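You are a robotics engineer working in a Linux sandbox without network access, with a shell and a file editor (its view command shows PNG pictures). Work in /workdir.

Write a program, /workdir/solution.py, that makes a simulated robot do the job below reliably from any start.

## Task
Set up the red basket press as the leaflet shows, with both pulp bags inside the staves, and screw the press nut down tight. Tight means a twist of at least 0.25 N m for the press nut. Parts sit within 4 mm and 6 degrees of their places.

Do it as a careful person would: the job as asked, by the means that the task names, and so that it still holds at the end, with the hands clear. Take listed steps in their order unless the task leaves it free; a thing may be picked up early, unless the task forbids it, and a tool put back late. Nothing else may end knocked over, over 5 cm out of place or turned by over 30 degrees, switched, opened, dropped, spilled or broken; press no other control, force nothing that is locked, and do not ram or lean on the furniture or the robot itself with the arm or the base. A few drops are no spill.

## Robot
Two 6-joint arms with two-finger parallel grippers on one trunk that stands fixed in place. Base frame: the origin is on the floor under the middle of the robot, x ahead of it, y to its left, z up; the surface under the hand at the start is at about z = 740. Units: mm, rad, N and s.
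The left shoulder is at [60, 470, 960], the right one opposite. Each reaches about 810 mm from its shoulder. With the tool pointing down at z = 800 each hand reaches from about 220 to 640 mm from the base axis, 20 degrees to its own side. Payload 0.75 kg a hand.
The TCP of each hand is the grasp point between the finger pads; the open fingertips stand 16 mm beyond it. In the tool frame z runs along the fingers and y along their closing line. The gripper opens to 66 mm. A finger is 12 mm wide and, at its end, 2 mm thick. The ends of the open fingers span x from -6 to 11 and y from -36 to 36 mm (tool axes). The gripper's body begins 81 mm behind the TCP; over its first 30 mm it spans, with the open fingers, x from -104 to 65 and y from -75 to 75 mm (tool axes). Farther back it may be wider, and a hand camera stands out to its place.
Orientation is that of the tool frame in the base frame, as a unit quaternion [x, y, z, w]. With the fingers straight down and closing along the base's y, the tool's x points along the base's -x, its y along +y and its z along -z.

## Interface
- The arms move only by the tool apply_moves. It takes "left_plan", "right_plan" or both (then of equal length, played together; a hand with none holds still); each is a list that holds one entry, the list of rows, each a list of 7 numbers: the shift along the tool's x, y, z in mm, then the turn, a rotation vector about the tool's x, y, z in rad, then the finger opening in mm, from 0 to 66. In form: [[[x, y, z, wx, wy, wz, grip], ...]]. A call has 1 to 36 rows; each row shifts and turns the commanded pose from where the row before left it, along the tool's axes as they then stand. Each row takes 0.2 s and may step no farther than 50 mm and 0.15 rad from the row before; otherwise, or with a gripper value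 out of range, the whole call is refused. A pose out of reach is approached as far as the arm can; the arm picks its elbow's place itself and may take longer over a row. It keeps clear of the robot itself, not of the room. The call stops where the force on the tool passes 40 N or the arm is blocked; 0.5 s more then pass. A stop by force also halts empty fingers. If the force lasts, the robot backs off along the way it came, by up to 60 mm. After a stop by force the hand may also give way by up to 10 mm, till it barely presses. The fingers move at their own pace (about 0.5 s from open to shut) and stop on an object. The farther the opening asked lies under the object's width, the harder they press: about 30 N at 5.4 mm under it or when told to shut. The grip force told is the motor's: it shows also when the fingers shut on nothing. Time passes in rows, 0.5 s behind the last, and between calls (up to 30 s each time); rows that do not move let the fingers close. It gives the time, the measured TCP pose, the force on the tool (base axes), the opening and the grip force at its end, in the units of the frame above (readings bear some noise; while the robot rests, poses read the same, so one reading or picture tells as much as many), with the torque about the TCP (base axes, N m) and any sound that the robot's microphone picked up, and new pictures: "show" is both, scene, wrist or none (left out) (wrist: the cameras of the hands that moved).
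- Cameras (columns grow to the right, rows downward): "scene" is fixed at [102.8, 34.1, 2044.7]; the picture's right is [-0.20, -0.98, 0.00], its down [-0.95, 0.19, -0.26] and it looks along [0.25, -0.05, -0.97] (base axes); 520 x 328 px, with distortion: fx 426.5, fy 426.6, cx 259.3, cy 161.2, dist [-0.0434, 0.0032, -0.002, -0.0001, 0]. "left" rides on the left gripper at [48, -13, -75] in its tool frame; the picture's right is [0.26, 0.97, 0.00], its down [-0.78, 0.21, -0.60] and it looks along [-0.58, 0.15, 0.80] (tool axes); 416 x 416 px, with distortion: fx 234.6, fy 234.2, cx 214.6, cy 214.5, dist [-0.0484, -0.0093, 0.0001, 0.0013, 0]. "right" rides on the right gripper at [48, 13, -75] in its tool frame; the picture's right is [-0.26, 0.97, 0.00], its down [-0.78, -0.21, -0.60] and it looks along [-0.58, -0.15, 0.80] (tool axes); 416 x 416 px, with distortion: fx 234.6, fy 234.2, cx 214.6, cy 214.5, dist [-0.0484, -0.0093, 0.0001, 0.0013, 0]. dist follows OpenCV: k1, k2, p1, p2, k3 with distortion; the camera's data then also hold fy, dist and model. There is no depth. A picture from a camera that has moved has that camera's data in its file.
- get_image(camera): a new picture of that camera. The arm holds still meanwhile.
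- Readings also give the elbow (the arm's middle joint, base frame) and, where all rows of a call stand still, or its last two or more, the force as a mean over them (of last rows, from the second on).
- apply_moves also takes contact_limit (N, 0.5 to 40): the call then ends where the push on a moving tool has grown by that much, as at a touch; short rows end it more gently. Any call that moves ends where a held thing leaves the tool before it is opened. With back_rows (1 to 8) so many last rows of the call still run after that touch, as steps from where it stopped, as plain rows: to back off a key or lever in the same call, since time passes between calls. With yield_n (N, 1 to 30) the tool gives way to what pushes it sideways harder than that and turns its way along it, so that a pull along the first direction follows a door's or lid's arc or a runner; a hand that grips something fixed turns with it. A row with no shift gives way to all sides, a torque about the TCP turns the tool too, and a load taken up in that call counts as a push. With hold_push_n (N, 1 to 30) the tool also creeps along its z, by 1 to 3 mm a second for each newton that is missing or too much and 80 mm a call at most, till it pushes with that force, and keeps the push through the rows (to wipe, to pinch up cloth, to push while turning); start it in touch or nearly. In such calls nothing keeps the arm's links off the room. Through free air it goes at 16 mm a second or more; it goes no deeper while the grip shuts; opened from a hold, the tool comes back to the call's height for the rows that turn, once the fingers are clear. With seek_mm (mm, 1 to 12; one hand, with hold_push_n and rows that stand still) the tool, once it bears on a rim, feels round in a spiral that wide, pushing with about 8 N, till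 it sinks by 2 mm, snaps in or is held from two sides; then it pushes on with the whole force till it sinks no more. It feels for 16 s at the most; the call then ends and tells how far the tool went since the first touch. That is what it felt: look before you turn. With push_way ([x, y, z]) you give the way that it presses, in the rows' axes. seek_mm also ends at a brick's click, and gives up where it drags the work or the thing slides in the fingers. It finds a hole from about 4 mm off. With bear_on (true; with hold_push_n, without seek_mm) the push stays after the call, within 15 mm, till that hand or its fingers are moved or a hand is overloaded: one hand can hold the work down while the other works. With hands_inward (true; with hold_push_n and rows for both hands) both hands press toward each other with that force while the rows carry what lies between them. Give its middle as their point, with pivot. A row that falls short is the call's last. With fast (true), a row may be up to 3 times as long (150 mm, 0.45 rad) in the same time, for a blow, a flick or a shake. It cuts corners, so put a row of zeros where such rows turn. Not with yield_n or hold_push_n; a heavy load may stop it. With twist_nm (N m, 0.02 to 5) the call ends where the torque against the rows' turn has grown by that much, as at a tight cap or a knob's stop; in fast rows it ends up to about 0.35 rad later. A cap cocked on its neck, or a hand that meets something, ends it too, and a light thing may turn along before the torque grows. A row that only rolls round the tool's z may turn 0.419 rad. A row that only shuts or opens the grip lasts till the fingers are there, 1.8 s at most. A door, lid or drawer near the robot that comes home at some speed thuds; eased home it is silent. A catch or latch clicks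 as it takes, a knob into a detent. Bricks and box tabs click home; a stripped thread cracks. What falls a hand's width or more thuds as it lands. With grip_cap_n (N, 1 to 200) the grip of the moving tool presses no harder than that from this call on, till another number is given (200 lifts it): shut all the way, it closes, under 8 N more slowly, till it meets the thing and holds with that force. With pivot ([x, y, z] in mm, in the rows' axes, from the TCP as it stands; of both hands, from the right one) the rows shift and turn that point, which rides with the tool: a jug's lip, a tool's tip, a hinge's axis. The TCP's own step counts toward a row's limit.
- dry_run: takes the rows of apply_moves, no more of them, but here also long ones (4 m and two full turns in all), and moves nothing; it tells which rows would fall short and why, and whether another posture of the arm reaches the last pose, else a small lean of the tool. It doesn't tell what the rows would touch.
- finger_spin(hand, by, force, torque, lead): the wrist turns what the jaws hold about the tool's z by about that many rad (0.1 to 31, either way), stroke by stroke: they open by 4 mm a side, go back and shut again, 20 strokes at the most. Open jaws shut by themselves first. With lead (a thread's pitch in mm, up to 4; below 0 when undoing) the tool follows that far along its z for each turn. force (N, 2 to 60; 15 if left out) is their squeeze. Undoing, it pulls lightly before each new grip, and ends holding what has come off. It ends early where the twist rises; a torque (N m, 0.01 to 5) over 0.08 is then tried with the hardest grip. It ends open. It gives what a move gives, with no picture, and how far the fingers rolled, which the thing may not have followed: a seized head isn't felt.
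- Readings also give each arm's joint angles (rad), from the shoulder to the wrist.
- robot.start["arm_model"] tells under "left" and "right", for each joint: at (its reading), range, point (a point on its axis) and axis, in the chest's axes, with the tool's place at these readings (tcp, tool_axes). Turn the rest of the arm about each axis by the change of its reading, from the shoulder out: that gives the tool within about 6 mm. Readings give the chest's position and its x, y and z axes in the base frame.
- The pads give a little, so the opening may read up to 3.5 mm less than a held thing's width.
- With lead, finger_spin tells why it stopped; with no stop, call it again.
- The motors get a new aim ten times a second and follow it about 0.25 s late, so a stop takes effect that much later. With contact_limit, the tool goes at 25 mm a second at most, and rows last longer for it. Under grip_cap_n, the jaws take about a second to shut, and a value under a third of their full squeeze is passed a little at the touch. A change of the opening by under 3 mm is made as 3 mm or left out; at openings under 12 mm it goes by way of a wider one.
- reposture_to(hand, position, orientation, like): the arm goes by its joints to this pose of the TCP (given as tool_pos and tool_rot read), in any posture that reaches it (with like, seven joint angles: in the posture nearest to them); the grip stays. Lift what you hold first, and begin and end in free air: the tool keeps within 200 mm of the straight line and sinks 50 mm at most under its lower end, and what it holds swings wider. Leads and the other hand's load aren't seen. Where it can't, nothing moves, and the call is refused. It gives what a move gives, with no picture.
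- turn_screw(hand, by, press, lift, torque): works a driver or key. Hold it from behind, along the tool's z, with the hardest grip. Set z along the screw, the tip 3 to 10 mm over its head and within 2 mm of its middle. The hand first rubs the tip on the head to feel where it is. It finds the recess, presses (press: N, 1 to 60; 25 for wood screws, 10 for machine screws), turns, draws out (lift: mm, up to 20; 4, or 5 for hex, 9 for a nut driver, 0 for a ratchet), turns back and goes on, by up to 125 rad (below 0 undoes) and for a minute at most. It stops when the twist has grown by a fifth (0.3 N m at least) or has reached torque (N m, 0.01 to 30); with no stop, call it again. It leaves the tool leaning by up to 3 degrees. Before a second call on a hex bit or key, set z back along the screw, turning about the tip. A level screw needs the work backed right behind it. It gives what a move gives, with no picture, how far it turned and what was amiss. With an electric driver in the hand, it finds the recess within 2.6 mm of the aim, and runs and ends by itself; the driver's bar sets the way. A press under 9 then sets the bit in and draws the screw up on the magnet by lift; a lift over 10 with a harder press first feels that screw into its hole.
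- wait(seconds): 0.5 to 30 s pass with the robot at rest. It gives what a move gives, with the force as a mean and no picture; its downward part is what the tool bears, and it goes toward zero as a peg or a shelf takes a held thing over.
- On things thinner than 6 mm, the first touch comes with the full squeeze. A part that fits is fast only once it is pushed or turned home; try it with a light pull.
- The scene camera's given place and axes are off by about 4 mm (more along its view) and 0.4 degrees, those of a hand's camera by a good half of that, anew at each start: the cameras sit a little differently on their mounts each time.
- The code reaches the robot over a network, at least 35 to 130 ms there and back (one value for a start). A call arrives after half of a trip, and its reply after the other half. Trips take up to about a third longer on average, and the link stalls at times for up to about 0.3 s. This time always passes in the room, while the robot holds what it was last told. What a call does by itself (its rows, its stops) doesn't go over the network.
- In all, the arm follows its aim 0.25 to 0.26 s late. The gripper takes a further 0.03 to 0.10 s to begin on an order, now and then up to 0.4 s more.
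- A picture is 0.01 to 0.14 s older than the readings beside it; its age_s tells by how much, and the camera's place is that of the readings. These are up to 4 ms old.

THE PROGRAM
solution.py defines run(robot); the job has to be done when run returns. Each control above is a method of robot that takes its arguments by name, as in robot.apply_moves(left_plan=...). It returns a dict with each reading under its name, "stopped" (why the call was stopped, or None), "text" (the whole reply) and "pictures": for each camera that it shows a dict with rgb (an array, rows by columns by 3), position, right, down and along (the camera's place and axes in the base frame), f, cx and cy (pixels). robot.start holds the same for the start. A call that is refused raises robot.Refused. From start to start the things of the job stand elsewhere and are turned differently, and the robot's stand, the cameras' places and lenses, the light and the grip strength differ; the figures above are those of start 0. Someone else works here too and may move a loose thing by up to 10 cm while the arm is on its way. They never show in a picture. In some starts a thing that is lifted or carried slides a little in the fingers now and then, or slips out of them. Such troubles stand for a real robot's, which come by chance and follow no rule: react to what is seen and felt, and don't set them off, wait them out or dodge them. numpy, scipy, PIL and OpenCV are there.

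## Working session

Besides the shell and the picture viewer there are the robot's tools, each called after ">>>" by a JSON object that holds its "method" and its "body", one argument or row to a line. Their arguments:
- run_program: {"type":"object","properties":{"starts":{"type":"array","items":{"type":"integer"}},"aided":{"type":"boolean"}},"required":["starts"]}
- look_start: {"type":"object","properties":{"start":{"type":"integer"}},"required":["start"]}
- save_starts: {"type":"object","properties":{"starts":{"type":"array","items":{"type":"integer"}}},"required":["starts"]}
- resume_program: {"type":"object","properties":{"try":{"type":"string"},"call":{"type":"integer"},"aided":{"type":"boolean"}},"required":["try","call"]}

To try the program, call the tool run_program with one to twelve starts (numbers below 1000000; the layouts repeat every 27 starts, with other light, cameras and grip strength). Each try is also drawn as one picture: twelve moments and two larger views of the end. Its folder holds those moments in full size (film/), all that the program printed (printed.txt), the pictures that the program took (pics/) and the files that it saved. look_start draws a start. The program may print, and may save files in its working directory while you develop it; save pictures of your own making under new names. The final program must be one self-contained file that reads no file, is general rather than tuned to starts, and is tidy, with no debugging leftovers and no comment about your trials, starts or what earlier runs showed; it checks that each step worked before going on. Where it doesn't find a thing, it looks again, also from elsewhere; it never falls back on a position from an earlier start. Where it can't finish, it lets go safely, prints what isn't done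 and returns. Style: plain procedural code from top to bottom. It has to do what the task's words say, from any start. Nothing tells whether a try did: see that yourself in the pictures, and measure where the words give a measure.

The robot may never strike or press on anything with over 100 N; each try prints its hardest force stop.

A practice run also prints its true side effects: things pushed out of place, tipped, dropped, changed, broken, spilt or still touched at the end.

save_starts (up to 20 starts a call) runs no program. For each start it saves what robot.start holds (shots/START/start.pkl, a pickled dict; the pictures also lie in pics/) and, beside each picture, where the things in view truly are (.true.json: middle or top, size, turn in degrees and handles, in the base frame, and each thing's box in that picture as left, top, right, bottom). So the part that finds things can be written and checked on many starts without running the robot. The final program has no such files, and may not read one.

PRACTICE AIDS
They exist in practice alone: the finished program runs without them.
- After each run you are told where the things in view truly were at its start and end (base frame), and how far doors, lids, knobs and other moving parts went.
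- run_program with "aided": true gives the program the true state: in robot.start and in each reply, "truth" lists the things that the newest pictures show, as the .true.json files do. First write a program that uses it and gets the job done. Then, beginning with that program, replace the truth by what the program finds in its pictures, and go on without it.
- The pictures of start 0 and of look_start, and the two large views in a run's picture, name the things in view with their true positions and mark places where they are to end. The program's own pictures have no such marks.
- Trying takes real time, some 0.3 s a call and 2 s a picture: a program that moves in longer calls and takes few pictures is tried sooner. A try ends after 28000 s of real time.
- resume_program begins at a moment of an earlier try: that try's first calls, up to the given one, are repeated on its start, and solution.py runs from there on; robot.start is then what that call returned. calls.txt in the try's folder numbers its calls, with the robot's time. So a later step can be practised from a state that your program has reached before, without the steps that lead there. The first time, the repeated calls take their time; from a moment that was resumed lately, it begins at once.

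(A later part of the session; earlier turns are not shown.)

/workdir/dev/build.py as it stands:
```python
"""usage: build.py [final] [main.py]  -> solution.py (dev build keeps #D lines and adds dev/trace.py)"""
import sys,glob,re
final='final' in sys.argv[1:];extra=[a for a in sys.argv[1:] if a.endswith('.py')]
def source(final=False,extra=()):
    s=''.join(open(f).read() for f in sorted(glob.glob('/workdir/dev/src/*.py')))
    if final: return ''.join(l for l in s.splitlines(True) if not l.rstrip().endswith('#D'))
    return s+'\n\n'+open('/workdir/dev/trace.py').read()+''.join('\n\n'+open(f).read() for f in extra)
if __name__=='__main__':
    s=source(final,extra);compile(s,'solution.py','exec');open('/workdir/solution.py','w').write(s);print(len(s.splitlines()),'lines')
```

```bash
cd /workdir; cat dev/src/5_motion.py
```

```text
# ---------------------------------------------------------------- clearance

ROBOT_STAND = dict(solids=[slab(-500, 185, -700, 700, 0, 845)])
for entry in KINDS.values():
    entry['points'] = surface_points(entry['mesh']['quads'], 10) if entry['radius'] < 80 else None


def distance_to(kind, points):
    """The signed distance from points in a part's own frame to its solids."""
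    nearest = np.full(len(points), np.inf)
    for low, high, inner, outer, lean in kind['solids']:
        p = apply(spin('y', -lean), points) if lean else points
        r = np.hypot(p[:, 0], p[:, 1])
        d = np.c_[np.maximum(low - p, p - high), np.maximum(r - outer, inner - r)]
        nearest = np.minimum(nearest, norm(np.maximum(d, 0), axis=1) + np.minimum(d.max(1), 0))
    return nearest


def clearance(points, but=(), reach=70.0):
    """The distance from each point to the table or the nearest part, up to reach."""
    nearest = np.minimum(points[:, 2] - TABLE, reach) if 'table' not in but else np.full(len(points), reach)
    for name in parts(but):
        kind, T = kind_of(name), where(name)
        offset = points - apply(T, kind['middle'])
        near = np.flatnonzero(np.einsum('ij,ij->i', offset, offset) < (kind['radius'] + reach) ** 2)
        if len(near):
            nearest[near] = np.minimum(nearest[near], distance_to(kind, apply(inverse(T), points[near])))
    return nearest


def held_by(hand):
    return next(iter(children(hand)), None)


def true_joints(hand):
    return ARMS[hand]['q'] + ARMS[hand]['offset'] + ARMS[hand]['slack']


def joints_for(hand, T):
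    """The joint readings at which the TCP truly has these poses."""
    return solve_joints(hand, T) - ARMS[hand]['offset'] - ARMS[hand]['slack']


def reachable(hand, T):
    return (joint_room(joints_for(hand, T)) > 0) & (solve_joints(hand, T)[..., 2] > LOWEST[2])


def arm_balls(hand, q):
    """Rough balls over the whole arm for these joint readings: centres and radii."""
    frames = link_poses(hand, q + ARMS[hand]['offset'])
    gap = ARMS[hand]['gap'] / 2
    tool = np.r_[HAND_BALLS, [CAMERA_BALL[hand]], [[6, s * (gap + y), z, r] for s in (1, -1) for y, z, r in
                                                  ((2, 8, 10), (6, -10, 14), (12, -32, 20), (16, -58, 26))]]
    links = [(frames[1], np.array([[0, 0, z, 55.0] for z in (0, 100, 200)])),
             (frames[2], np.array([[0, 0, z, 48.0] for z in (0, 60, 120, 180, 240, 290)])), (frames[6], tool)]
    return np.concatenate([apply(F, b[:, :3]) for F, b in links], -2), np.concatenate([b[:, 3] for _, b in links])


def hand_room(hand, T, gap, but=()):
    """The clearance of the hand at each of these poses."""
    centres, radii = hand_balls(hand, gap)
    return (clearance(apply(T, centres).reshape(-1, 3), but).reshape(len(T), len(radii)) - radii).min(1)


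def arm_room(hand, q, but=()):
    """The clearance of the arm and its load from the parts, the stand and the other arm."""
    load = held_by(hand)
    but = (*but, load)
    T = forward(hand, q + ARMS[hand]['offset'] + ARMS[hand]['slack'])
    centres, radii = arm_balls(hand, q)
    room = np.minimum(hand_room(hand, T, ARMS[hand]['gap'], but),
                      (clearance(centres[:, 3:9].reshape(-1, 3), but, 90).reshape(len(q), -1) - radii[3:9]).min(1))
    if load:
        points = apply(T @ THINGS[load]['T'], kind_of(load)['points'])
        room = np.minimum(room, clearance(points.reshape(-1, 3), but).reshape(len(q), -1).min(1))
        few = points[:, ::len(points[0]) // 16]
        centres, radii = np.concatenate([centres, few], 1), np.r_[radii, np.full(few.shape[1], 8)]
    room = np.minimum(room, (distance_to(ROBOT_STAND, centres[:, 9:].reshape(-1, 3)).reshape(len(q), -1) - radii[9:]).min(1))
    if OTHER[hand] not in but:
        others, sizes = arm_balls(OTHER[hand], ARMS[OTHER[hand]]['q'])
        room = np.minimum(room, (norm(centres[:, :, None] - others, axis=3) - radii[:, None] - sizes).min((1, 2)) - 8)
    return np.minimum(room, (centres[:, 9:, 2] - radii[9:]).min(1) - NOW['unknown up to'])


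# ---------------------------------------------------------------- moving an arm

# Roughly how many mm a turn of each joint moves the hand.
LEVERS = np.array([600, 600, 450, 200, 250, 120])
RUN_UP = np.array([3, 6, 6, 6, 4, 8]) * 1e-3


def play(q):
    """How far each joint stops short of its aim, because of its friction."""
    reach = UPPER_ARM * np.sin(q[1] + CROOK) + FOREARM * np.sin(q[1] + q[2])
    return np.array([3.5, min(1.5 + 0.024 * reach, 13), 9, 2.5, 2.3, 5]) * 1e-3


def send(hand, aims, grip, **options):
    """Sends joint aims as rows and gives the reply."""
    arm = ARMS[hand]
    rows = []
    for aim in aims:
        step = to_twist(inverse(forward(hand, arm['aim'])) @ forward(hand, aim))
        pieces = int(max(norm(step[:3]) / 48, norm(step[3:]) / 0.145) * 1.02) + 1
        poses = forward(hand, np.linspace(arm['aim'], aim, pieces + 1))
        rows += [[*map(float, to_twist(inverse(a) @ b)), float(np.clip(grip, 0, 66))] for a, b in zip(poses, poses[1:])]
        arm.update(aim=aim, grip=grip)
    for first in range(0, len(rows), 36):
        reply = NOW['robot'].apply_moves(**{hand + '_plan': [rows[first:first + 36]]}, **options)
        note_readings(reply)
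        trace_move(hand, rows, options, reply)  #D
        if reply['stopped']:
            arm['aim'] = arm['q']
            break
    return reply


def move(hand, aims, grip=None, **options):
    stopped = send(hand, aims, ARMS[hand]['grip'] if grip is None else grip, **options)['stopped']
    require(options or not stopped, f'the {hand} arm was stopped ({stopped})')


def follow(hand, path, step=36.0, grip=None, **options):
    """Leads the arm through these joint readings, aiming past each by the play; the last step is eased."""
    arm = ARMS[hand]
    start = q = arm['q']
    arm['sense'] = None
    lag, aims = arm['aim'] - q, []
    for goal in path:
        change = goal - q
        lag = np.where(np.abs(change) > 5e-4, np.sign(change) * play(goal), np.clip(lag, -play(goal), play(goal)) - change)
        poses = forward(hand, np.linspace(q, goal, 6))
        length = sum(max(norm(v[:3]), norm(v[3:]) * 300) for v in map(to_twist, inverse(poses[:-1]) @ poses[1:]))
        aims += list(np.linspace(q, goal, int(length / step) + 2)[1:] + lag)
        q = goal
    if length > 8:
        aims[-1:] = [aims[-1] - change * f * min(1, step / length) for f in (0.5, 0.2, 0)]
    move(hand, aims, grip, **options)
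    dragged = (step <= 15) & ((arm['q'] - start) * change > 0) & (np.abs(arm['q'] - start) > 2e-3)
    arm['aim'] = arm['q'] + np.where(dragged, lag, np.clip(arm['aim'] - arm['q'], -play(q), play(q)))


def straight_way(hand, T, step):
    """Joint readings, about this far apart, that take the TCP in a straight line to T."""
    start = where(hand)
    v = to_twist(inverse(start) @ T)
    n = int(max(norm(v[:3]), norm(v[3:]) * 150) / step) + 1
    return joints_for(hand, np.array([start @ from_twist(v * t) for t in np.arange(1, n + 1) / n]))


def glide(hand, T, step=12.0):
    follow(hand, straight_way(hand, T, 15), step)


def miss_of(hand, T, point=PAD):
    return apply(T, point) - apply(where(hand), point)


def settle(hand, T, point=PAD, within=1.5, tries=3):
    """Puts a point of the tool frame where the pose T has it. The hand comes from just above, every joint from the
    same side each time, so that the miss repeats and can be taken off the aim."""
    arm = ARMS[hand]
    path = joints_for(hand, shift(z=np.linspace(8, 0, 4)) @ T)
    lag = arm['aim'] - arm['q']
    if arm['sense'] is None:
        arm['sense'] = np.where(path[-1] >= path[-2], 1, -1)
        lag = arm['sense'] * play(path[-1])
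    back = path[0] - arm['sense'] * (2 * play(path[0]) + np.maximum(RUN_UP - arm['sense'] * (path[-1] - path[0]), 0))
    for attempt in range(tries):
        move(hand, np.r_[[back, back], path, path[-1:]] + lag)
        log('   settle', hand, attempt, miss_of(hand, T, point))  #D
        if norm(miss_of(hand, T, point) * [1, 1, 0.4]) < within and norm(to_twist(inverse(T) @ where(hand))[3:]) < 0.02:
            break
        lag = lag + (1.0 if attempt == 0 else 0.7) * (path[-1] - arm['q'])


def descend(hand, T, step=3.0):
    """Carries the descent on to T, the joints lagging as they do now."""
    path = straight_way(hand, T, step)
    move(hand, np.r_[path, path[-1:]] + ARMS[hand]['aim'] - ARMS[hand]['q'])


def stir(hand, point, radius):
    """Circles a point of the tool frame, using only the joints that have little friction."""
    J = jacobian(hand, true_joints(hand))
    J = where(hand)[:3, :3] @ (J[:3] + np.cross(J[3:].T, point).T)
    ease = np.array([0.3, 0, 0, 1, 1, 1])
    turns = (J * ease).T @ inverse((J * ease) @ J.T + 60 ** 2 * np.eye(3))
    move(hand, ARMS[hand]['aim'] + level(np.r_[np.tile(circle(radius, 6), (2, 1)), np.zeros((2, 2))], 0) @ turns.T)


def set_grip(hand, opening, **options):
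    return send(hand, [ARMS[hand]['aim']] * 2, opening, **options)


def leg_cost(hand, a, b, ends, but):
    """The length of a straight leg in joint space, with a toll where it passes close; infinite if it touches.
    Near the ends of the route, given with their clearances, less room is asked for."""
    q = np.linspace(a, b, int(np.abs(b - a) @ LEVERS / 22) + 2)
    room = arm_room(hand, q, but)
    possible = np.min([clear + np.abs(q - end) @ LEVERS / 9 for end, clear in ends], 0)
    if (room < np.minimum(possible - 3, 10)).any():
        return np.inf
    return len(q) + 3 + np.maximum(np.minimum(possible, 28) - room, 0).sum()


def displaced(hand, q, back, side, up):
    """The postures with the hand moved so far toward its shoulder, sideways and up."""
    away = apply(spin('z', q[:, 0]), np.c_[-back, side, up][:, None])[:, 0]
    return np.clip(solve_joints(hand, shift(*away.T) @ forward(hand, q)), LOWEST, HIGHEST)


def waypoints(hand, start, goal, count, but):
    """Clear postures over the two ends of a way or, given a count, at random above and beside it."""
    if count:
        between = start + (goal - start) * np.clip(RANDOM.uniform(-0.7, 1.7, (count, 1)), 0, 1)
        q = displaced(hand, between, *RANDOM.uniform([-0.3, -0.6, 0], [1, 0.6, 1], (count, 3)).T * RANDOM.uniform(60, 100 + count, count))
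    else:
        q = displaced(hand, np.repeat([start, goal], 5, 0), *np.tile([[0, 0, 0, 50, 90], [0] * 5, [45, 90, 140, 90, 180]], 2))
    return q[arm_room(hand, q, but) > 15]


def plan_route(hand, goal, but=()):
    """Joint readings that lead clear of everything to the goal, by a roadmap whose legs are checked as needed."""
    nodes, checked, best = np.array([ARMS[hand]['q'], goal]), {}, (np.inf, None)
    ends = list(zip(nodes, arm_room(hand, nodes, but)))
    for count in (0, 40, 120, 250) if ends[1][1] > 0 else ():
        nodes = np.r_[nodes, waypoints(hand, *nodes[:2], count, but)]
        costs = np.abs(nodes[:, None] - nodes) @ LEVERS / 22 + 4
        for _ in range(30 + count // 2):
            blocked = np.bincount([i for (i, j), cost in checked.items() if cost == np.inf], minlength=len(nodes))
            guessed = costs + np.add.outer(blocked, blocked) * (1 + count // 100)
            for leg, cost in checked.items():
                guessed[leg] = cost
            total, before = dijkstra(guessed, indices=0, return_predecessors=True)
            if total[1] >= 0.7 * best[0] - 10:
                break
            route = [1]
            while route[0]:
                route.insert(0, before[route[0]])
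            for i, j in zip(route, route[1:]):
                if (i, j) not in checked:
                    checked[i, j] = checked[j, i] = leg_cost(hand, nodes[i], nodes[j], ends, but)
            best = min(best, (sum(checked[leg] for leg in zip(route, route[1:])), list(nodes[route[1:]])), key=lambda b: b[0])
        if best[0] < 120 + 30 * count + np.abs(goal - nodes[0]) @ LEVERS / 22:
            break
    return best[1]


def travel(hand, goal, but=(), grip=None):
    """Takes the arm by a clear route to these joint readings, parking the other arm if that is in the way."""
    route = plan_route(hand, goal, but)
    if route is None and not parked(OTHER[hand]):
        park(OTHER[hand])
        route = plan_route(hand, goal, but)
    log('  travel', hand, route and len(route), goal)  #D
    require(route, f'the {hand} arm has no clear way')
    follow(hand, route, grip=grip)


def parking(hand):
    side = 1 if hand == 'left' else -1
    return solve_joints(hand, shift(300, 500 * side, 1090) @ pointing(0.1 * side, 0.2))


def parked(hand):
    return np.abs(ARMS[hand]['q'] - parking(hand)).max() < 0.1


def park(hand):
    route = None if parked(hand) else plan_route(hand, parking(hand))
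    if route:
        follow(hand, route)


# ---------------------------------------------------------------- looking

def look(camera):
    """A new picture; the camera takes its bearings from the parts that stand firm."""
    view = view_of(camera, NOW['robot'].get_image(camera=camera)['pictures'][camera])
    firm = [name for name in ('base', 'rack') if name in parts()] + [name for name in ('hoop', 'plate') if name in children('base')]
    view['bearings'] = [name for name in firm if observe(view, name, match=0.48)]
    return view


def in_plain_view(hand, T, points, scenery):
    """The share of these points that the hand's camera would see with the TCP at T."""
    camera, load = T @ THINGS['camera ' + hand]['T'], held_by(hand)
    quads = np.concatenate([scenery, apply(T, hand_quads(ARMS[hand]['gap']))]
                           + ([apply(T @ THINGS[load]['T'], kind_of(load)['mesh']['quads'])] if load else []))
    sight = points - camera[:3, 3]
    clear = cast(camera[:3, 3], unit(sight), quads, quads[:, 0])[0] > norm(sight, axis=1) - 6
    return (clear & in_picture(NOW['lens'][hand], pixels(NOW['lens'][hand], apply(inverse(camera), points)), 15)).mean()


def viewpoints(hand, points, distance, wish, but, doubt):
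    """Joints from which the hand's camera sees the points, the best first: near the wished (heading, tilt, roll) or
    else near by, and across the direction in which their place is most in doubt."""
    target, n = points.mean(0), 2500
    angles = RANDOM.uniform([-1.4, -0.35, -1.2], [1.4, 1.15, 1.2], (n, 3))
    ahead = np.arctan2(*(target - SHOULDER[hand])[1::-1])
    R = pointing(ahead + angles[:, 0], angles[:, 1]) @ spin('z', angles[:, 2])
    far = distance * RANDOM.uniform(0.85, 1.7, n)
    rays = unit(np.c_[RANDOM.uniform(-0.2, 0.2, n), RANDOM.uniform(-0.55, -0.1, n), np.ones(n)]) * far[:, None]
    T = shift(*(target - np.einsum('nij,nj->ni', R[:, :3, :3], apply(THINGS['camera ' + hand]['T'], rays))).T) @ R
    q = joints_for(hand, T)
    cost = 4 * (far / distance - 1) + (np.abs(q - ARMS[hand]['q']) @ [2, 1, 1, 0.5, 0.7, 0.3] if wish is None else 3 * norm(angles - wish, axis=1))
    if doubt is not None:
        sight = unit(target - (T @ THINGS['camera ' + hand]['T'])[:, :3, 3])
        left = inverse(inverse(doubt) + (np.eye(3) - sight[:, :, None] * sight[:, None]) / (far[:, None, None] / 500) ** 2)
        cost += 15 * np.sqrt(left[:, 0, 0] + left[:, 1, 1])
    order = np.flatnonzero(reachable(hand, T))
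    order, clear = order[np.argsort(cost[order])], []
    for chunk in np.split(order, range(200, len(order), 200)) if len(order) else ():
        clear += list(chunk[arm_room(hand, q[chunk]) > 26]) if len(clear) < 60 else []
    scenery, best = backdrop(dict(arms=arm_quads([OTHER[hand]])), (*but, held_by(hand)))[0], []
    for k in clear[:80]:
        if cost[k] < min(best, default=(np.inf,))[0] or len(best) < 3:
            best.append((cost[k] + 15 * (1 - in_plain_view(hand, T[k], points, scenery)), k))
    return [q[k] for _, k in sorted(best)[:3]]


def look_at(hand, points, distance, wish=None, but=(), doubt=None):
    """Brings the hand's camera to bear on the points and takes a picture; None if there is no way to such a place."""
    for q in viewpoints(hand, np.array(points, float), distance, wish, but, doubt):
        route = plan_route(hand, q)
        if route:
            follow(hand, route)
            return look(hand)
    return None
```

```bash
cd /workdir; cat dev/src/7_grips.py dev/src/8_handling.py
```

```text
# ---------------------------------------------------------------- grips

TILTS = np.arange(-40, 86, 5) * DEG
HANDOVER_COST = 2.0


def grip_set(kind, x, y, z, heading, tilt, width, cost):
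    """Tool poses in the part's frame that put the pads at these points, less those where the hand would meet the part."""
    x, y, z, heading, tilt, width, cost = np.broadcast_arrays(x, y, z, heading, tilt, width, cost)
    T = shift(x, y, z) @ pointing(heading, tilt) @ shift(*-PAD)
    fits = np.ones(len(T), bool)
    for hand in HANDS:
        centres, radii = hand_balls(hand, width + 3.0)
        fits &= (distance_to(KINDS[kind], apply(T, centres).reshape(-1, 3)).reshape(len(T), -1) - 1.2 * radii).min(1) > 0
    return some(dict(T=T, width=width, cost=cost), fits)


def some(grips, which):
    return {key: value[which] for key, value in grips.items()}


def stave_grips():
    narrow, tilt, depth = combinations([0, 1], TILTS, [6, 10, 15, 22, 30, 45, 55])
    cost = 3 * narrow + np.maximum(2 * (tilt - 0.2), 0) + 6 * np.maximum(0.1 - tilt, 0) + 0.6 * np.maximum(14 - depth, 0)
    return grip_set('stave', 0, 0, STAVE_LENGTH - depth, (1 - narrow) * PI / 2, tilt, 10.0 + 11 * narrow, cost)


def bag_grips():
    end, turned, tilt, offset, depth = combinations([1, -1], [0, 1], TILTS[8:-3], [14, 17, 20, 24], [10, 15])
    thickness = np.sqrt(45.2 ** 2 - (offset - 8 * np.sin(tilt) - 5 * np.cos(tilt)) ** 2) - 8.2
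    cost = 0.4 * (offset - 14) + 2 * tilt + 0.3 * (15 - depth) + 2 * turned
    return grip_set('bag', 8.2 + thickness / 2, end * offset, BAG_HEIGHT - depth, turned * PI - end * PI / 2,
                    tilt * (1 - 2 * turned), thickness, cost)


def hoop_grips():
    side, tilt, depth = combinations([1, -1], TILTS[6:-3], [4, 7])
    return grip_set('hoop', 60.8, side * depth * np.sin(tilt), 22 - depth * np.cos(tilt), side * PI / 2, tilt, 15.5,
                    3 * np.abs(tilt - 0.1) + 0.3 * (depth - 4))


def middle_grips(kind, width, heights, heading=0.0):
    """Grips across a part's axis, with the pads at one of these heights, the best first."""
    tilt, k = combinations(TILTS[4:-2], range(len(heights)))
    return grip_set(kind, 0, 0, np.array(heights)[k], heading, tilt, width, 2 * np.abs(tilt - 0.15) + 0.7 * k)


GRIPS = {'stave': stave_grips(), 'bag': bag_grips(), 'hoop': hoop_grips(), 'plate': middle_grips('plate', 40.0, [38, 42]),
         'block': middle_grips('block', 36.0, [15, 19], PI / 2), 'washer': middle_grips('washer', 34.0, [4, 7, 10]),
         'nut': middle_grips('nut', 28.0, [19, 22, 24, 26], PI / 4)}


def variants(name, any_turn=False):
    """The turns that leave a part looking the same."""
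    return spin('z', np.arange(0, 2 * PI - 0.01, PI / 12 if any_turn else kind_of(name)['period'] or PI / 12))


def strain(q):
    """A toll for a nearly straight elbow or wrist and for joints near their ends."""
    return 14 * np.maximum(0.95 - q[..., 2], 0) + 8 * np.maximum(0.5 - q[..., 4], 0) + 10 * np.maximum(0.15 - joint_room(q), 0)


def way_costs(hand, way, width, slack, but):
    """The cost of each of n ways (steps x n tool poses) for fingers that are open by slack, and shut at its first pose."""
    cost = np.where(reachable(hand, way).all(0), strain(joints_for(hand, way)).max(0), np.inf)
    room = np.where(cost < np.inf, np.inf, 0)
    for T, extra in [(way[0], 0)] + [(step, slack) for step in way]:
        k = room > 1.5
        room[k] = np.minimum(room[k], hand_room(hand, T[k], np.minimum(width[k] + extra, 66), but))
    return cost + np.where(room > 1.5, 0.25 * np.maximum(7 - room, 0) ** 2, np.inf)


def best_of(cost, grips):
    """For each grip, the least of the costs over the part's variants, and which variant that is."""
    cost = cost.reshape(-1, len(grips['T']))
    return cost.min(0), cost.argmin(0)


def hover_height(name, T):
    """How far above these tool poses the fingers are well clear of the part."""
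    top = apply(where(name), kind_of(name)['points'])[:, 2].max()
    return top + 26 - apply(T, [PAD])[..., 0, 2]


def pick_costs(hand, name, grips):
    """For each grip, the cost of picking the part up where it lies, and the turn of the part's frame that goes with it."""
    turns = variants(name)
    T = (where(name) @ turns[:, None] @ grips['T']).reshape(-1, 4, 4)
    way = shift(z=np.outer([0, 0.3, 0.6, 1], hover_height(name, T))) @ T
    cost, k = best_of(way_costs(hand, way, np.tile(grips['width'], len(turns)), 14, [name]), grips)
    return cost, turns[k]


def place_costs(hand, name, grips, goal, way):
    """For each grip, the cost of setting the part down by way of poses in the goal's frame, and the part's turn there."""
    turns = variants(name, name == 'nut')
    T = goal @ way[:, None] @ (turns[:, None] @ grips['T']).reshape(-1, 4, 4)
    cost, k = best_of(way_costs(hand, T, np.tile(grips['width'], len(turns)), 6, [name]), grips)
    return cost, turns[k]


def direct_plan(name, goal, way, hands=HANDS):
    """The cheapest way for one hand to take the part to the goal."""
    grips, plans = GRIPS[name.split()[0]], []
    for hand in hands:
        (there, turn), (here, start) = place_costs(hand, name, grips, goal, way), pick_costs(hand, name, grips)
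        cost = grips['cost'] + here + there
        k = cost.argmin()
        plans.append(dict(cost=cost[k], name=name, hand=hand, grip=start[k] @ grips['T'][k], width=grips['width'][k],
                          turn=turn[k] @ inverse(start[k])))
    return min(plans, key=lambda plan: plan['cost'])


def hands_apart(giver, give, taker, take, gap):
    """The clearance between two hands at these poses, and as either of them backs off."""
    (a, ra), (b, rb) = hand_balls(giver, gap), hand_balls(taker, gap)
    a, b = apply(give, a), apply(take, b)
    backs = np.r_[np.outer([0, 20, 45], take[:3, 2]), -np.outer([20, 45], give[:3, 2])]
    return min((cdist(a + back, b) - ra[:, None] - rb).min() for back in backs)


def meeting_pose(name, giver, give, take):
    """A pose in the air at which one hand can pass the part to the other."""
    x, y, z, yaw, lean, roll = RANDOM.uniform([300, -80, 900, -PI, -0.8, -0.5], [470, 120, 1000, PI, 0.8, 0.5], (4000, 6)).T
    poses = shift(x, y, z) @ spin('z', yaw) @ spin('x', lean) @ spin('y', roll)
    cost, joints = 1.5 * (np.abs(lean) + np.abs(roll)) + (z - 900) / 100, {}
    for hand, grip in ((giver, give), (OTHER[giver], take)):
        way = poses @ grip @ shift(z=np.array([[0.0], [-55]]))
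        joints[hand] = q = joints_for(hand, way)
        cost = cost + np.where(reachable(hand, way).all(0), strain(q).max(0) + 0.4 * np.abs(q[0, :, 3:]).sum(1), np.inf)
    for k in np.argsort(cost)[:20]:
        (a, ra), (b, rb) = arm_balls(giver, joints[giver][0, k]), arm_balls(OTHER[giver], joints[OTHER[giver]][1, k])
        apart = (norm(a[:, None] - b, axis=2) - ra[:, None] - rb).min()
        if cost[k] < np.inf and apart > 12 and min(arm_room(h, joints[h][:, k], [OTHER[h], name]).min() for h in HANDS) > 25:
            return poses[k]
    return None


def handover_plan(name, goal, way, giver):
    """The cheapest way for one hand to take a stave by its middle and the other to take it on to the goal."""
    grips, taker = GRIPS['stave'], OTHER[giver]
    low = some(grips, apply(grips['T'], [PAD])[:, 0, 2] < STAVE_LENGTH - 40)
    (there, turn), (here, start) = place_costs(taker, name, grips, goal, way), pick_costs(giver, name, low)
    i, k, flip = combinations(np.flatnonzero(here < np.inf), np.flatnonzero(there < np.inf), [0, 1])
    facing = (low['T'][i, :3, 2] * (spin('z', PI * flip) @ grips['T'][k])[:, :3, 2]).sum(1)
    cost = here[i] + 0.3 * low['cost'][i] + there[k] + grips['cost'][k] + 6 * np.maximum(facing, 0) ** 2
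    plans = []
    for j in [j for j in np.argsort(cost) if facing[j] < 0.5][:500]:
        room = hands_apart(giver, low['T'][i[j]], taker, spin('z', PI * flip[j]) @ grips['T'][k[j]], 30)
        if room > 7:
            plans.append((cost[j] + 0.3 * max(18 - room, 0), i[j], k[j], flip[j]))
    for cost, i, k, flip in sorted(plans)[:60:5]:
        first = start[i] @ spin('z', PI * flip)
        meeting = meeting_pose(name, giver, start[i] @ low['T'][i], first @ grips['T'][k])
        if meeting is not None:
            return dict(cost=cost + HANDOVER_COST, name=name, hand=giver, grip=start[i] @ low['T'][i], width=low['width'][i],
                        turn=turn[k] @ inverse(first), meeting=meeting, take=first @ grips['T'][k], take_width=grips['width'][k])
    return dict(cost=np.inf)


# ---------------------------------------------------------------- picking up and setting down

AIMS = [(0, 0), (0, -1), (0, 1), (0, 0), (1, -2), (-1, 2), (-2, -1), (2, 1)]


def grip_spread(name, along, turn):
    """The covariance of a held part that may have slid between the pads."""
    return spread([along, 0.3 * along, along, 0.4 * turn, turn, 0.4 * turn], inverse(THINGS[name]['T']) @ shift(*PAD))


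def take_hold(hand, name, grip, width, force=200):
    """Shuts the fingers on the part, which they centre."""
    if norm(miss_of(hand, where(name) @ grip)) > 2:
        settle(hand, where(name) @ grip, tries=2)
    off = to_twist(shift(*-PAD) @ inverse(where(hand)) @ where(name) @ grip @ shift(*PAD))
    require(norm(off[:3]) < 5, f'the fingers did not get round the {name}')
    set_grip(hand, 0, grip_cap_n=force)
    log('  shut', hand, name, ARMS[hand]['gap'], width, off, NOW['reply'][hand + '_grasp_force'])  #D
    require(abs(ARMS[hand]['gap'] + 1 - width) < 4.5, f'the fingers did not shut on the {name}')
    put(name, hand, shift(*PAD) @ from_twist(off * [1, 0, 1, 0, 1, 0]) @ shift(*-PAD) @ inverse(grip), np.zeros((6, 6)))
    loosen(name, grip_spread(name, 1.5, 0.03))
    ARMS[hand]['held width'] = ARMS[hand]['gap']


def pick(plan, force=200):
    """Looks at the part from above its grip, takes it and lifts it."""
    hand, name, grip, width = plan['hand'], plan['name'], plan['grip'], plan['width']
    above = shift(z=hover_height(name, where(name) @ grip))
    travel(hand, joints_for(hand, above @ where(name) @ grip), grip=min(width + 14, 66))
    view = look(hand)
    require(observe(view, name) or THINGS[name]['parent'] in view['bearings'], f'the {name} is not where it was')
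    settle(hand, shift(z=-8) @ above @ where(name) @ grip, within=2)
    descend(hand, where(name) @ grip, 7)
    take_hold(hand, name, grip, width, force)
    glide(hand, above @ where(hand))


def hand_over(plan):
    """Passes the part to the other hand in the air."""
    name, giver, taker = plan['name'], plan['hand'], OTHER[plan['hand']]
    back = shift(z=-55)
    carry(name, plan['meeting'])
    travel(taker, joints_for(taker, where(name) @ plan['take'] @ back), grip=plan['take_width'] + 22)
    require(observe(look(taker), name, grip_spread(name, 2, 0.05)), f'the {name} is not in the hand as it was')
    glide(taker, where(name) @ plan['take'])
    take_hold(taker, name, plan['take'], plan['take_width'])
    set_grip(giver, plan['width'] + 22)
    glide(giver, where(giver) @ back)


def tool_pose_for(name, T):
    """Where the hand has to be for the part that it holds to be at T."""
    return T @ inverse(THINGS[name]['T'])


def carry(name, T):
    hand = THINGS[name]['parent']
    travel(hand, joints_for(hand, tool_pose_for(name, T)))


def poise(name, T, within, tries):
    """Settles a held part so that its foot is where the pose T has it."""
    settle(THINGS[name]['parent'], tool_pose_for(name, T), THINGS[name]['T'][:3, 3], within, tries)


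def doubt_of(name):
    """The covariance of a part's foot beside the base."""
    H = where(name)[:3, :3] @ relative(name, 'base')[1][:3]
    return H @ NOW['cov'] @ H.T


def sight(name, enough, doubt):
    """Looks at a held part over the base, with the other hand's camera too, till its place is known well enough."""
    hand = THINGS[name]['parent']
    loosen(name, doubt)
    seen = observe(look(hand), name)
    for _ in range(2):
        state('sighted')  #D
        if seen and np.sqrt(np.trace(doubt_of(name)[:2, :2])) < enough:
            break
        view = look_at(OTHER[hand], apply(where(name), kind_of(name)['marks']), 150, but=[name], doubt=doubt_of(name))
        seen = (view is not None and observe(view, name)) or seen
    require(seen, f'the {name} is not in the hand as it was')


def feel_in(name, seat, mouth, turn, depth=8):
    """Lowers a held part this deep into or onto something whose mouth lies so far above the seat. It touches lightly
    and stirs; if it does not go in, it is lifted, looked at and aimed a little differently."""
    hand = THINGS[name]['parent']
    NOW.update(job=(name, inverse(where('base')) @ seat, turn))  #D

    def height():
        return (inverse(seat) @ where(name))[2, 3] - mouth

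    poise(name, seat @ shift(z=mouth + 10) @ turn, 2.5, 1)
    for x, y in AIMS:
        poise(name, seat @ shift(z=mouth + 6) @ turn, 2, 2)
        before = where('base')
        sight(name, 0.75, grip_spread(name, 0.8, 0.025))
        seat = where('base') @ inverse(before) @ seat
        poise(name, seat @ shift(x, y, mouth + 3) @ turn, 0.55, 4)
        state('poised')  #D
        for push in range(4):
            start = height()
            descend(hand, shift(z=-3.5 if push else -5 - start) @ where(hand))
            state('pushed')  #D
            if height() > -4.5 and push < 2:
                stir(hand, THINGS[name]['T'][:3, 3], 3 + push)
                state('stirred')  #D
            if height() < -depth:
                return
            if push and start - height() < 1.2:
                break
        glide(hand, shift(z=12 - height()) @ where(hand))
    raise Trouble(f'the {name} would not go in')


def let_go(name, parent, slack=6):
    hand = THINGS[name]['parent']
    put(name, parent, inverse(where(parent)) @ where(name), spread([2, 2, 2, 0.03, 0.03, 0.05]))
    set_grip(hand, ARMS[hand]['held width'] + slack + 2)


# ---------------------------------------------------------------- the staves

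SOCKETS = spin('z', np.arange(12) * PI / 6) @ shift(SOCKET_RADIUS, 0, FLOOR)
STAVE_WAY = shift([0, 0, 0, 16], 0, [8, 22, 36, 48])


def socket_order():
    """An order in which the hand has room at every socket, found by taking the full ring apart in thought."""
    def cost(k):
        return min((place_costs(hand, f'stave in {k}', GRIPS['stave'], where('base') @ SOCKETS[k], STAVE_WAY)[0]
                    + GRIPS['stave']['cost']).min() + HANDOVER_COST * (hand != nearest) for hand in HANDS)
    nearest = min(HANDS, key=lambda hand: norm(where('rack')[:3, 3] - SHOULDER[hand]))
    for k in range(12):
        put(f'stave in {k}', 'base', SOCKETS[k], np.zeros((6, 6)))
    costs, order = {k: cost(k) for k in range(12)}, []
    while costs:
        k = min(costs, key=costs.get)
        log('  socket', k, costs[k])  #D
        del costs[k]
        forget(f'stave in {k}')
        order.insert(0, k)
        costs.update({j: cost(j) for j in ((k - 1) % 12, (k + 1) % 12) if j in costs})
    return order


def stave_plan(socket):
    """The stave to take next, the rack being emptied from the side of the hand that reaches it, and how."""
    goal, plans = where('base') @ SOCKETS[socket], []
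    hand = min(HANDS, key=lambda h: norm(where('rack')[:3, 3] - SHOULDER[h]))
    for name in sorted(children('rack'), key=lambda s: abs(where(s)[1, 3] - SHOULDER[hand][1]) + 0.1 * where(s)[0, 3]):
        plans += [direct_plan(name, goal, STAVE_WAY)]
        if plans[-1]['cost'] > HANDOVER_COST + 1.5:
            plans += [handover_plan(name, goal, STAVE_WAY, hand)]
        if min(plan['cost'] for plan in plans) < 4 + len(plans):
            break
    return min(plans, key=lambda plan: plan['cost'])


def set_stave(k):
    plan = stave_plan(k)
    brief(plan)  #D
    name = plan['name']
    pick(plan)
    if 'take' in plan:
        hand_over(plan)
    hand = THINGS[name]['parent']
    carry(name, where('base') @ SOCKETS[k] @ STAVE_WAY[-1] @ plan['turn'])
    require(observe(look(hand), name, grip_spread(name, 1, 0.02)), f'the {name} is not in the hand as it was')
    glide(hand, tool_pose_for(name, where('base') @ SOCKETS[k] @ shift(z=42) @ plan['turn']))
    feel_in(name, where('base') @ SOCKETS[k], RIM - FLOOR, plan['turn'])
    descend(hand, shift(z=7 - (inverse(where('base') @ SOCKETS[k]) @ where(name))[2, 3]) @ where(hand))
    state('down')  #D
    let_go(name, 'base')
    put(name, 'base', SOCKETS[k] @ plan['turn'], spread([0.4, 0.4, 3, 0.02, 0.02, 0.02]))
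    glide(hand, shift(z=hover_height(name, where(hand)) + 5) @ where(hand))
    observe(look(hand), name)
    state('seated')  #D
```

```bash
cd /workdir; for f in m2 m3 m4 m5; do echo "--- $f"; cat dev/$f.py; done; cat dev/lg.sh dev/dl.py dev/ov.py
```

```text
--- m2
def resume(robot, path):
    restore(path); NOW.update(robot=robot); note_readings(robot.start)
def brief(plan):
    t = lambda G: 't%d d%d' % (round(np.arccos(-G[2, 2]) / DEG * -np.sign(G[2, 0] + 1e-9)), round(110 - apply(G, PAD)[2]))
    log('PLAN', plan['name'], plan['hand'], 'cost %.1f' % plan['cost'], t(plan['grip']), plan['width'], *((t(plan['take']), plan['take_width'], plan['meeting'][:3, 3]) if 'take' in plan else ()))
def bag(name, side):
    way = [(0, 0, 1), (0, 0, 32), (15, 0, 48)]
    plan = direct_plan(name, where('base') @ spin('z', side) @ shift(z=FLOOR), way); brief(plan)
    pick(plan, 15)
    hand = plan['hand']; goal = lambda o: where('base') @ spin('z', side) @ shift(z=FLOOR) @ shift(*o) @ plan['turn']
    travel(hand, joints_for(hand, tool_pose_for(name, goal(way[2]))))
    observe(look(hand), name, grip_spread(name, 1, .02))
    bring(name, goal(way[1]), (27, 0, 0), 1.2)
    bring(name, goal(way[0]), (27, 0, 0), tries=1)
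    let_go(name, 'base'); glide(hand, shift(z=45) @ where(hand))
    observe(look(hand), name); log(name, to_twist(THINGS[name]['T']))
def fetch(k):
    plan = stave_plan(k); brief(plan); name = plan['name']
    pick(plan)
    if 'take' in plan: hand_over(plan)
    hand = THINGS[name]['parent']; goal = lambda o: where('base') @ SOCKETS[k] @ shift(*o) @ plan['turn']
    travel(hand, joints_for(hand, tool_pose_for(name, goal(STAVE_WAY[-1]))))
    observe(look(hand), name, grip_spread(name, 1, .02))
    bring(name, goal(STAVE_WAY[2]), within=2)
    v = look_at(OTHER[hand], apply(goal((0, 0, 0)), [[x, y, z] for x in (-7, 7) for y in (-12, 12) for z in (27, 45, 80)]), 170, but=[name])
    if v: observe(v, name)
    NOW.update(job=(k, name, plan['turn'])); checkpoint('hover')
    return True
def main(robot):
    resume(robot, '/workdir/runs/010_start1/ck/bag0054.gz')
    bag('bag 1', 0)
    NOW['order'] = socket_order(); checkpoint('bags')
    fetch(NOW['order'][0])
def run(robot): traced(robot, main)
--- m3
def main(robot):
    begin(robot); out = []
    for hand in HANDS:
        s = 1 if hand == 'left' else -1
        for (x, y, z, tilt) in ((300, 350, 1000, .1), (330, 250, 930, .9), (430, 200, 990, .2), (480, 120, 1000, .5), (520, 100, 1010, 1.1), (330, 450, 980, 1.)):
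            q = solve_joints(hand, shift(x, s * y, z) @ pointing(-s * .6, tilt) )
            if joint_room(q) < .04: log('skip', x, y, q); continue
            a = ARMS[hand]
            send(hand, list(np.linspace(a['aim'], q, 12)[1:]), 66, free=False)
            for sg in (1, -1, 1, -1):
                d = sg * np.array([1, 1, -1, 1, 1, 1]) * .03
                r = send(hand, list(np.linspace(a['aim'], q + d, 4)[1:]), 66, free=False)
                out.append((hand, q, d, a['aim'] - a['q'], r[hand + '_ft_force']))
        if hand == 'left':
            q0 = a['aim']; T0 = forward(hand, q0)
            for k in range(1, 9):
                send(hand, [solve_joints(hand, T0 @ shift(z=-.4 * k))], 66, free=False)
            T0 = forward(hand, a['aim'])
            for k in range(1, 12):
                send(hand, [solve_joints(hand, T0 @ spin('z', -.003 * k))], 66, free=False); log(a['q'] * 1000)
        send(hand, list(np.linspace(a['aim'], parking(hand), 12)[1:]), 66, free=False)
    pickle.dump(out, open('fr.pkl', 'wb'))
def run(robot): traced(robot, main)
--- m4
def tq(hand): log('    torque', NOW['reply'][hand + '_torque'], 'F', NOW['reply'][hand + '_ft_force'], 'gap', ARMS[hand]['gap'])
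def stroke_plan():
    grips, turns, plans = GRIPS['nut'], variants('nut', True), []
    seat = where('base') @ shift(z=(inverse(where('base')) @ where('nut'))[2, 3] - 4)
    way = spin('z', np.array([10, 15, -15, -45, -70, -95]) * DEG) @ shift(z=[0, 15, 0, 15, 0, 15])
    T = seat @ way[:, None] @ (turns[:, None] @ grips['T']).reshape(-1, 4, 4)
    for hand in HANDS:
        cost = way_costs(hand, T, np.tile(grips['width'], len(turns)), 38, ['nut']) + 6 * np.maximum(1.3 - joints_for(hand, T)[..., 2].min(0), 0)
        cost, k = best_of(cost, grips)
        j = (cost + grips['cost']).argmin()
        plans.append((cost[j] + grips['cost'][j], hand, grips['T'][j], yaw_of(turns[k[j]])))
    log([(p[0], p[1], np.arccos(-p[2][2, 2]) / DEG, p[3] / DEG) for p in plans])
    return min(plans, key=lambda p: p[0])[1:]
def main(robot):
    resume(robot, '025_start1/ck/end0594.gz')
    name = 'nut'
    hand, grip, first = stroke_plan()
    park(OTHER[hand])
    for n in range(30):
        local = THINGS[name]['T']
        start = first + 15 * DEG - (first + 15 * DEG - yaw_of(local)) % (PI / 2)
        at = lambda a, up=0: where('base') @ shift(z=local[2, 3] + up) @ spin('z', a) @ grip
        if n == 0: travel(hand, joints_for(hand, at(start, 25)), grip=66)
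        else: follow(hand, joints_for(hand, at(np.linspace(first - PI / 2, start, 6), np.array([6, 12, 12, 12, 10, 8]))), grip=66)
        settle(hand, at(start), within=2, tries=2)
        if n % 2 == 0 or n > 20:
            put(name, 'base', shift(z=local[2, 3]) @ spin('z', start), spread([.4, .4, 1.5, .01, .01, .1]))
            observe(look(hand), name); local = THINGS[name]['T']; log('NUT', n, to_twist(local) * [1, 1, 1, 57.3, 57.3, 57.3], start / DEG)
        set_grip(hand, 0); tq(hand)
        follow(hand, joints_for(hand, at(np.linspace(start, first - PI / 2, 7)[1:], -1.5)), 30, twist_nm=0.35); tq(hand)
        reached = inverse(where('base')) @ where(hand) @ inverse(grip)
        log('STROKE', n, to_twist(spin('z', PI / 2 - first) @ reached) * [1, 1, 1, 57.3, 57.3, 57.3], NOW['reply']['stopped'])
        stopped = NOW['reply']['stopped']
        put(name, 'base', shift(z=local[2, 3] - .44) @ spin('z', yaw_of(reached)), spread([.4, .4, 1.5, .01, .01, .1]))
        if stopped and local[2, 3] < 183: checkpoint('stopped'); break
        set_grip(hand, 66)
def run(robot): traced(robot, main)
--- m5
def main(robot):
    resume(robot, '026_start1/ck/end0752.gz')
    name, hand = 'nut', 'right'
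    tilt = 40 * DEG
    grip = shift(z=13.7) @ pointing(18 * DEG - PI / 2, tilt) @ shift(*-PAD) @ shift(z=4)
    def see(turn=.05):
        observe(look(hand), name, spread([.1, .1, .3, .002, .002, turn]))
        r = NOW['reply']; log('NUT', (to_twist(THINGS[name]['T']) * [1, 1, 1, 57.3, 57.3, 57.3])[[2, 5]], 'hand', (to_twist(inverse(where('base')) @ where(hand) @ inverse(grip)) * [1, 1, 1, 57.3, 57.3, 57.3]).round(1), r['right_torque'], r['right_ft_force'], r['right_finger_gap'])
    grip = spin('z', PI / 2) @ grip
    set_grip(hand, 66)
    put(name, 'base', shift(z=180) @ spin('z', 35 * DEG), spread([.4, .4, 1, .01, .01, .1]))
    glide(hand, shift(z=25) @ where(hand))
    glide(hand, shift(z=25) @ where(name) @ grip)
    see()
    for twist in (0.4, 0.5, 0.7, 1.0):
        settle(hand, shift(z=16) @ where(name) @ grip, within=1)
        descend(hand, where(name) @ grip, 5)
        set_grip(hand, 0); log('shut', NOW['reply']['right_torque'], ARMS[hand]['gap'])
        T0 = where(hand); axis = where('base')
        T = axis @ spin('z', -np.linspace(0, 22, 12)[1:] * DEG) @ inverse(axis) @ T0
        move(hand, joints_for(hand, T), twist_nm=twist); log('CMD', twist, NOW['reply']['stopped'], NOW['reply']['right_torque'], ARMS[hand]['gap'], (to_twist(inverse(where('base')) @ where(hand) @ inverse(grip)) * [1, 1, 1, 57.3, 57.3, 57.3]).round(1))
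        set_grip(hand, 66); see()
        glide(hand, shift(z=20) @ where(hand))
def run(robot): traced(robot, main)
#!/bin/bash
# lg.sh RUN [pattern] : short log
grep -v "move#.*gap [0-9.]*  $" /workdir/runs/$1*/log.txt | grep -E "${2:-.}" | sed 's/  */ /g; s/\[ /[/g; s/ \]/]/g' | cut -c1-${W:-150}
import sys,json,glob
sys.path.insert(0,'/workdir/dev')
from build import source
exec(compile(source(),'/workdir/tmp/dev_src.py','exec'));open('/workdir/tmp/dev_src.py','w').write(source())
from PIL import Image
def tile(ims,cols,out='/workdir/tmp/m.png'):
    h=max(i.shape[0] for i in ims);w=max(i.shape[1] for i in ims);W=np.zeros((h*((len(ims)+cols-1)//cols),w*min(cols,len(ims)),3),np.uint8)
    for k,i in enumerate(ims): W[k//cols*h:k//cols*h+i.shape[0],k%cols*w:k%cols*w+i.shape[1]]=i
    Image.fromarray(W).save(out)
def overlay(rgb,pts,sc=2,text=''):
    im=cv2.resize(np.asarray(rgb).astype(np.uint8),None,fx=sc,fy=sc,interpolation=cv2.INTER_CUBIC)
    for uv,col in pts:
        for u in uv: cv2.circle(im,(int((u[0]+.5)*sc*8-4),int((u[1]+.5)*sc*8-4)),6,col,-1,cv2.LINE_AA,3)
    if rgb.shape[0]==rgb.shape[1]: im=np.ascontiguousarray(im[::-1,::-1])
    cv2.putText(im,text,(4,16),0,.55,(255,255,0),1,cv2.LINE_AA)
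    return im
"""ov.py RUN [-s scale] [-c cols] [-z name] calls... : fits drawn on the pictures (green ok, red not); -z zooms on that thing"""
import sys,pickle,glob,cv2,numpy as np
from PIL import Image
a=sys.argv[1:];run=glob.glob('/workdir/runs/'+a.pop(0)+'*')[0];o=dict(s=1.5,c=3,z=None,w=200,raw=0)
while a and a[0].startswith('-'): k=a.pop(0)[1:];v=a.pop(0);o[k]=v if k=='z' else float(v)
log,fits=pickle.load(open(run+'/calls.pkl','rb'))
calls=[c for c,n,k,r in log if n=='get_image'];files=[f for f in sorted(glob.glob(run+'/pics/*.png'),key=lambda f:int(f.split('/')[-1].split('_')[0])) if not f.split('/')[-1].startswith('000_')][-len(calls):]
ims=[]
for c in map(int,a) if a else calls:
    f=files[calls.index(c)];rgb=np.array(Image.open(f).convert('RGB'));F=[x for x in fits if x[0]==c];sc=o['s'];off=np.zeros(2)
    if o['z']:
        Z=[x for x in F if x[2].startswith(o['z'])]
        if Z:
            w=int(o['w']);m=(Z[-1][3].min(0)+Z[-1][3].max(0))/2;off=np.clip(m-w/2,0,np.array(rgb.shape[1::-1])-w).astype(int);rgb=rgb[off[1]:off[1]+w,off[0]:off[0]+w]
    im=cv2.resize(rgb,None,fx=sc,fy=sc,interpolation=cv2.INTER_CUBIC)
    if not o['raw']:
      for _,cam,name,uv,ok in F:
        for u in uv-off: cv2.circle(im,(int((u[0]+.5)*sc*8-4),int((u[1]+.5)*sc*8-4)),5,(0,255,0) if ok else (255,0,255),-1,cv2.LINE_AA,3)
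    if 'scene' not in f: im=np.ascontiguousarray(im[::-1,::-1])
    cv2.putText(im,'#%d %s'%(c,f.split('_')[-1][:-4]),(4,16),0,.55,(255,255,0),1,cv2.LINE_AA);ims.append(im)
cols=int(o['c']);h=max(i.shape[0] for i in ims);w=max(i.shape[1] for i in ims);W=np.zeros((h*((len(ims)+cols-1)//cols),w*min(cols,len(ims)),3),np.uint8)
for k,i in enumerate(ims): W[k//cols*h:k//cols*h+i.shape[0],k%cols*w:k%cols*w+i.shape[1]]=i
Image.fromarray(W).save('/workdir/tmp/m.png')
```

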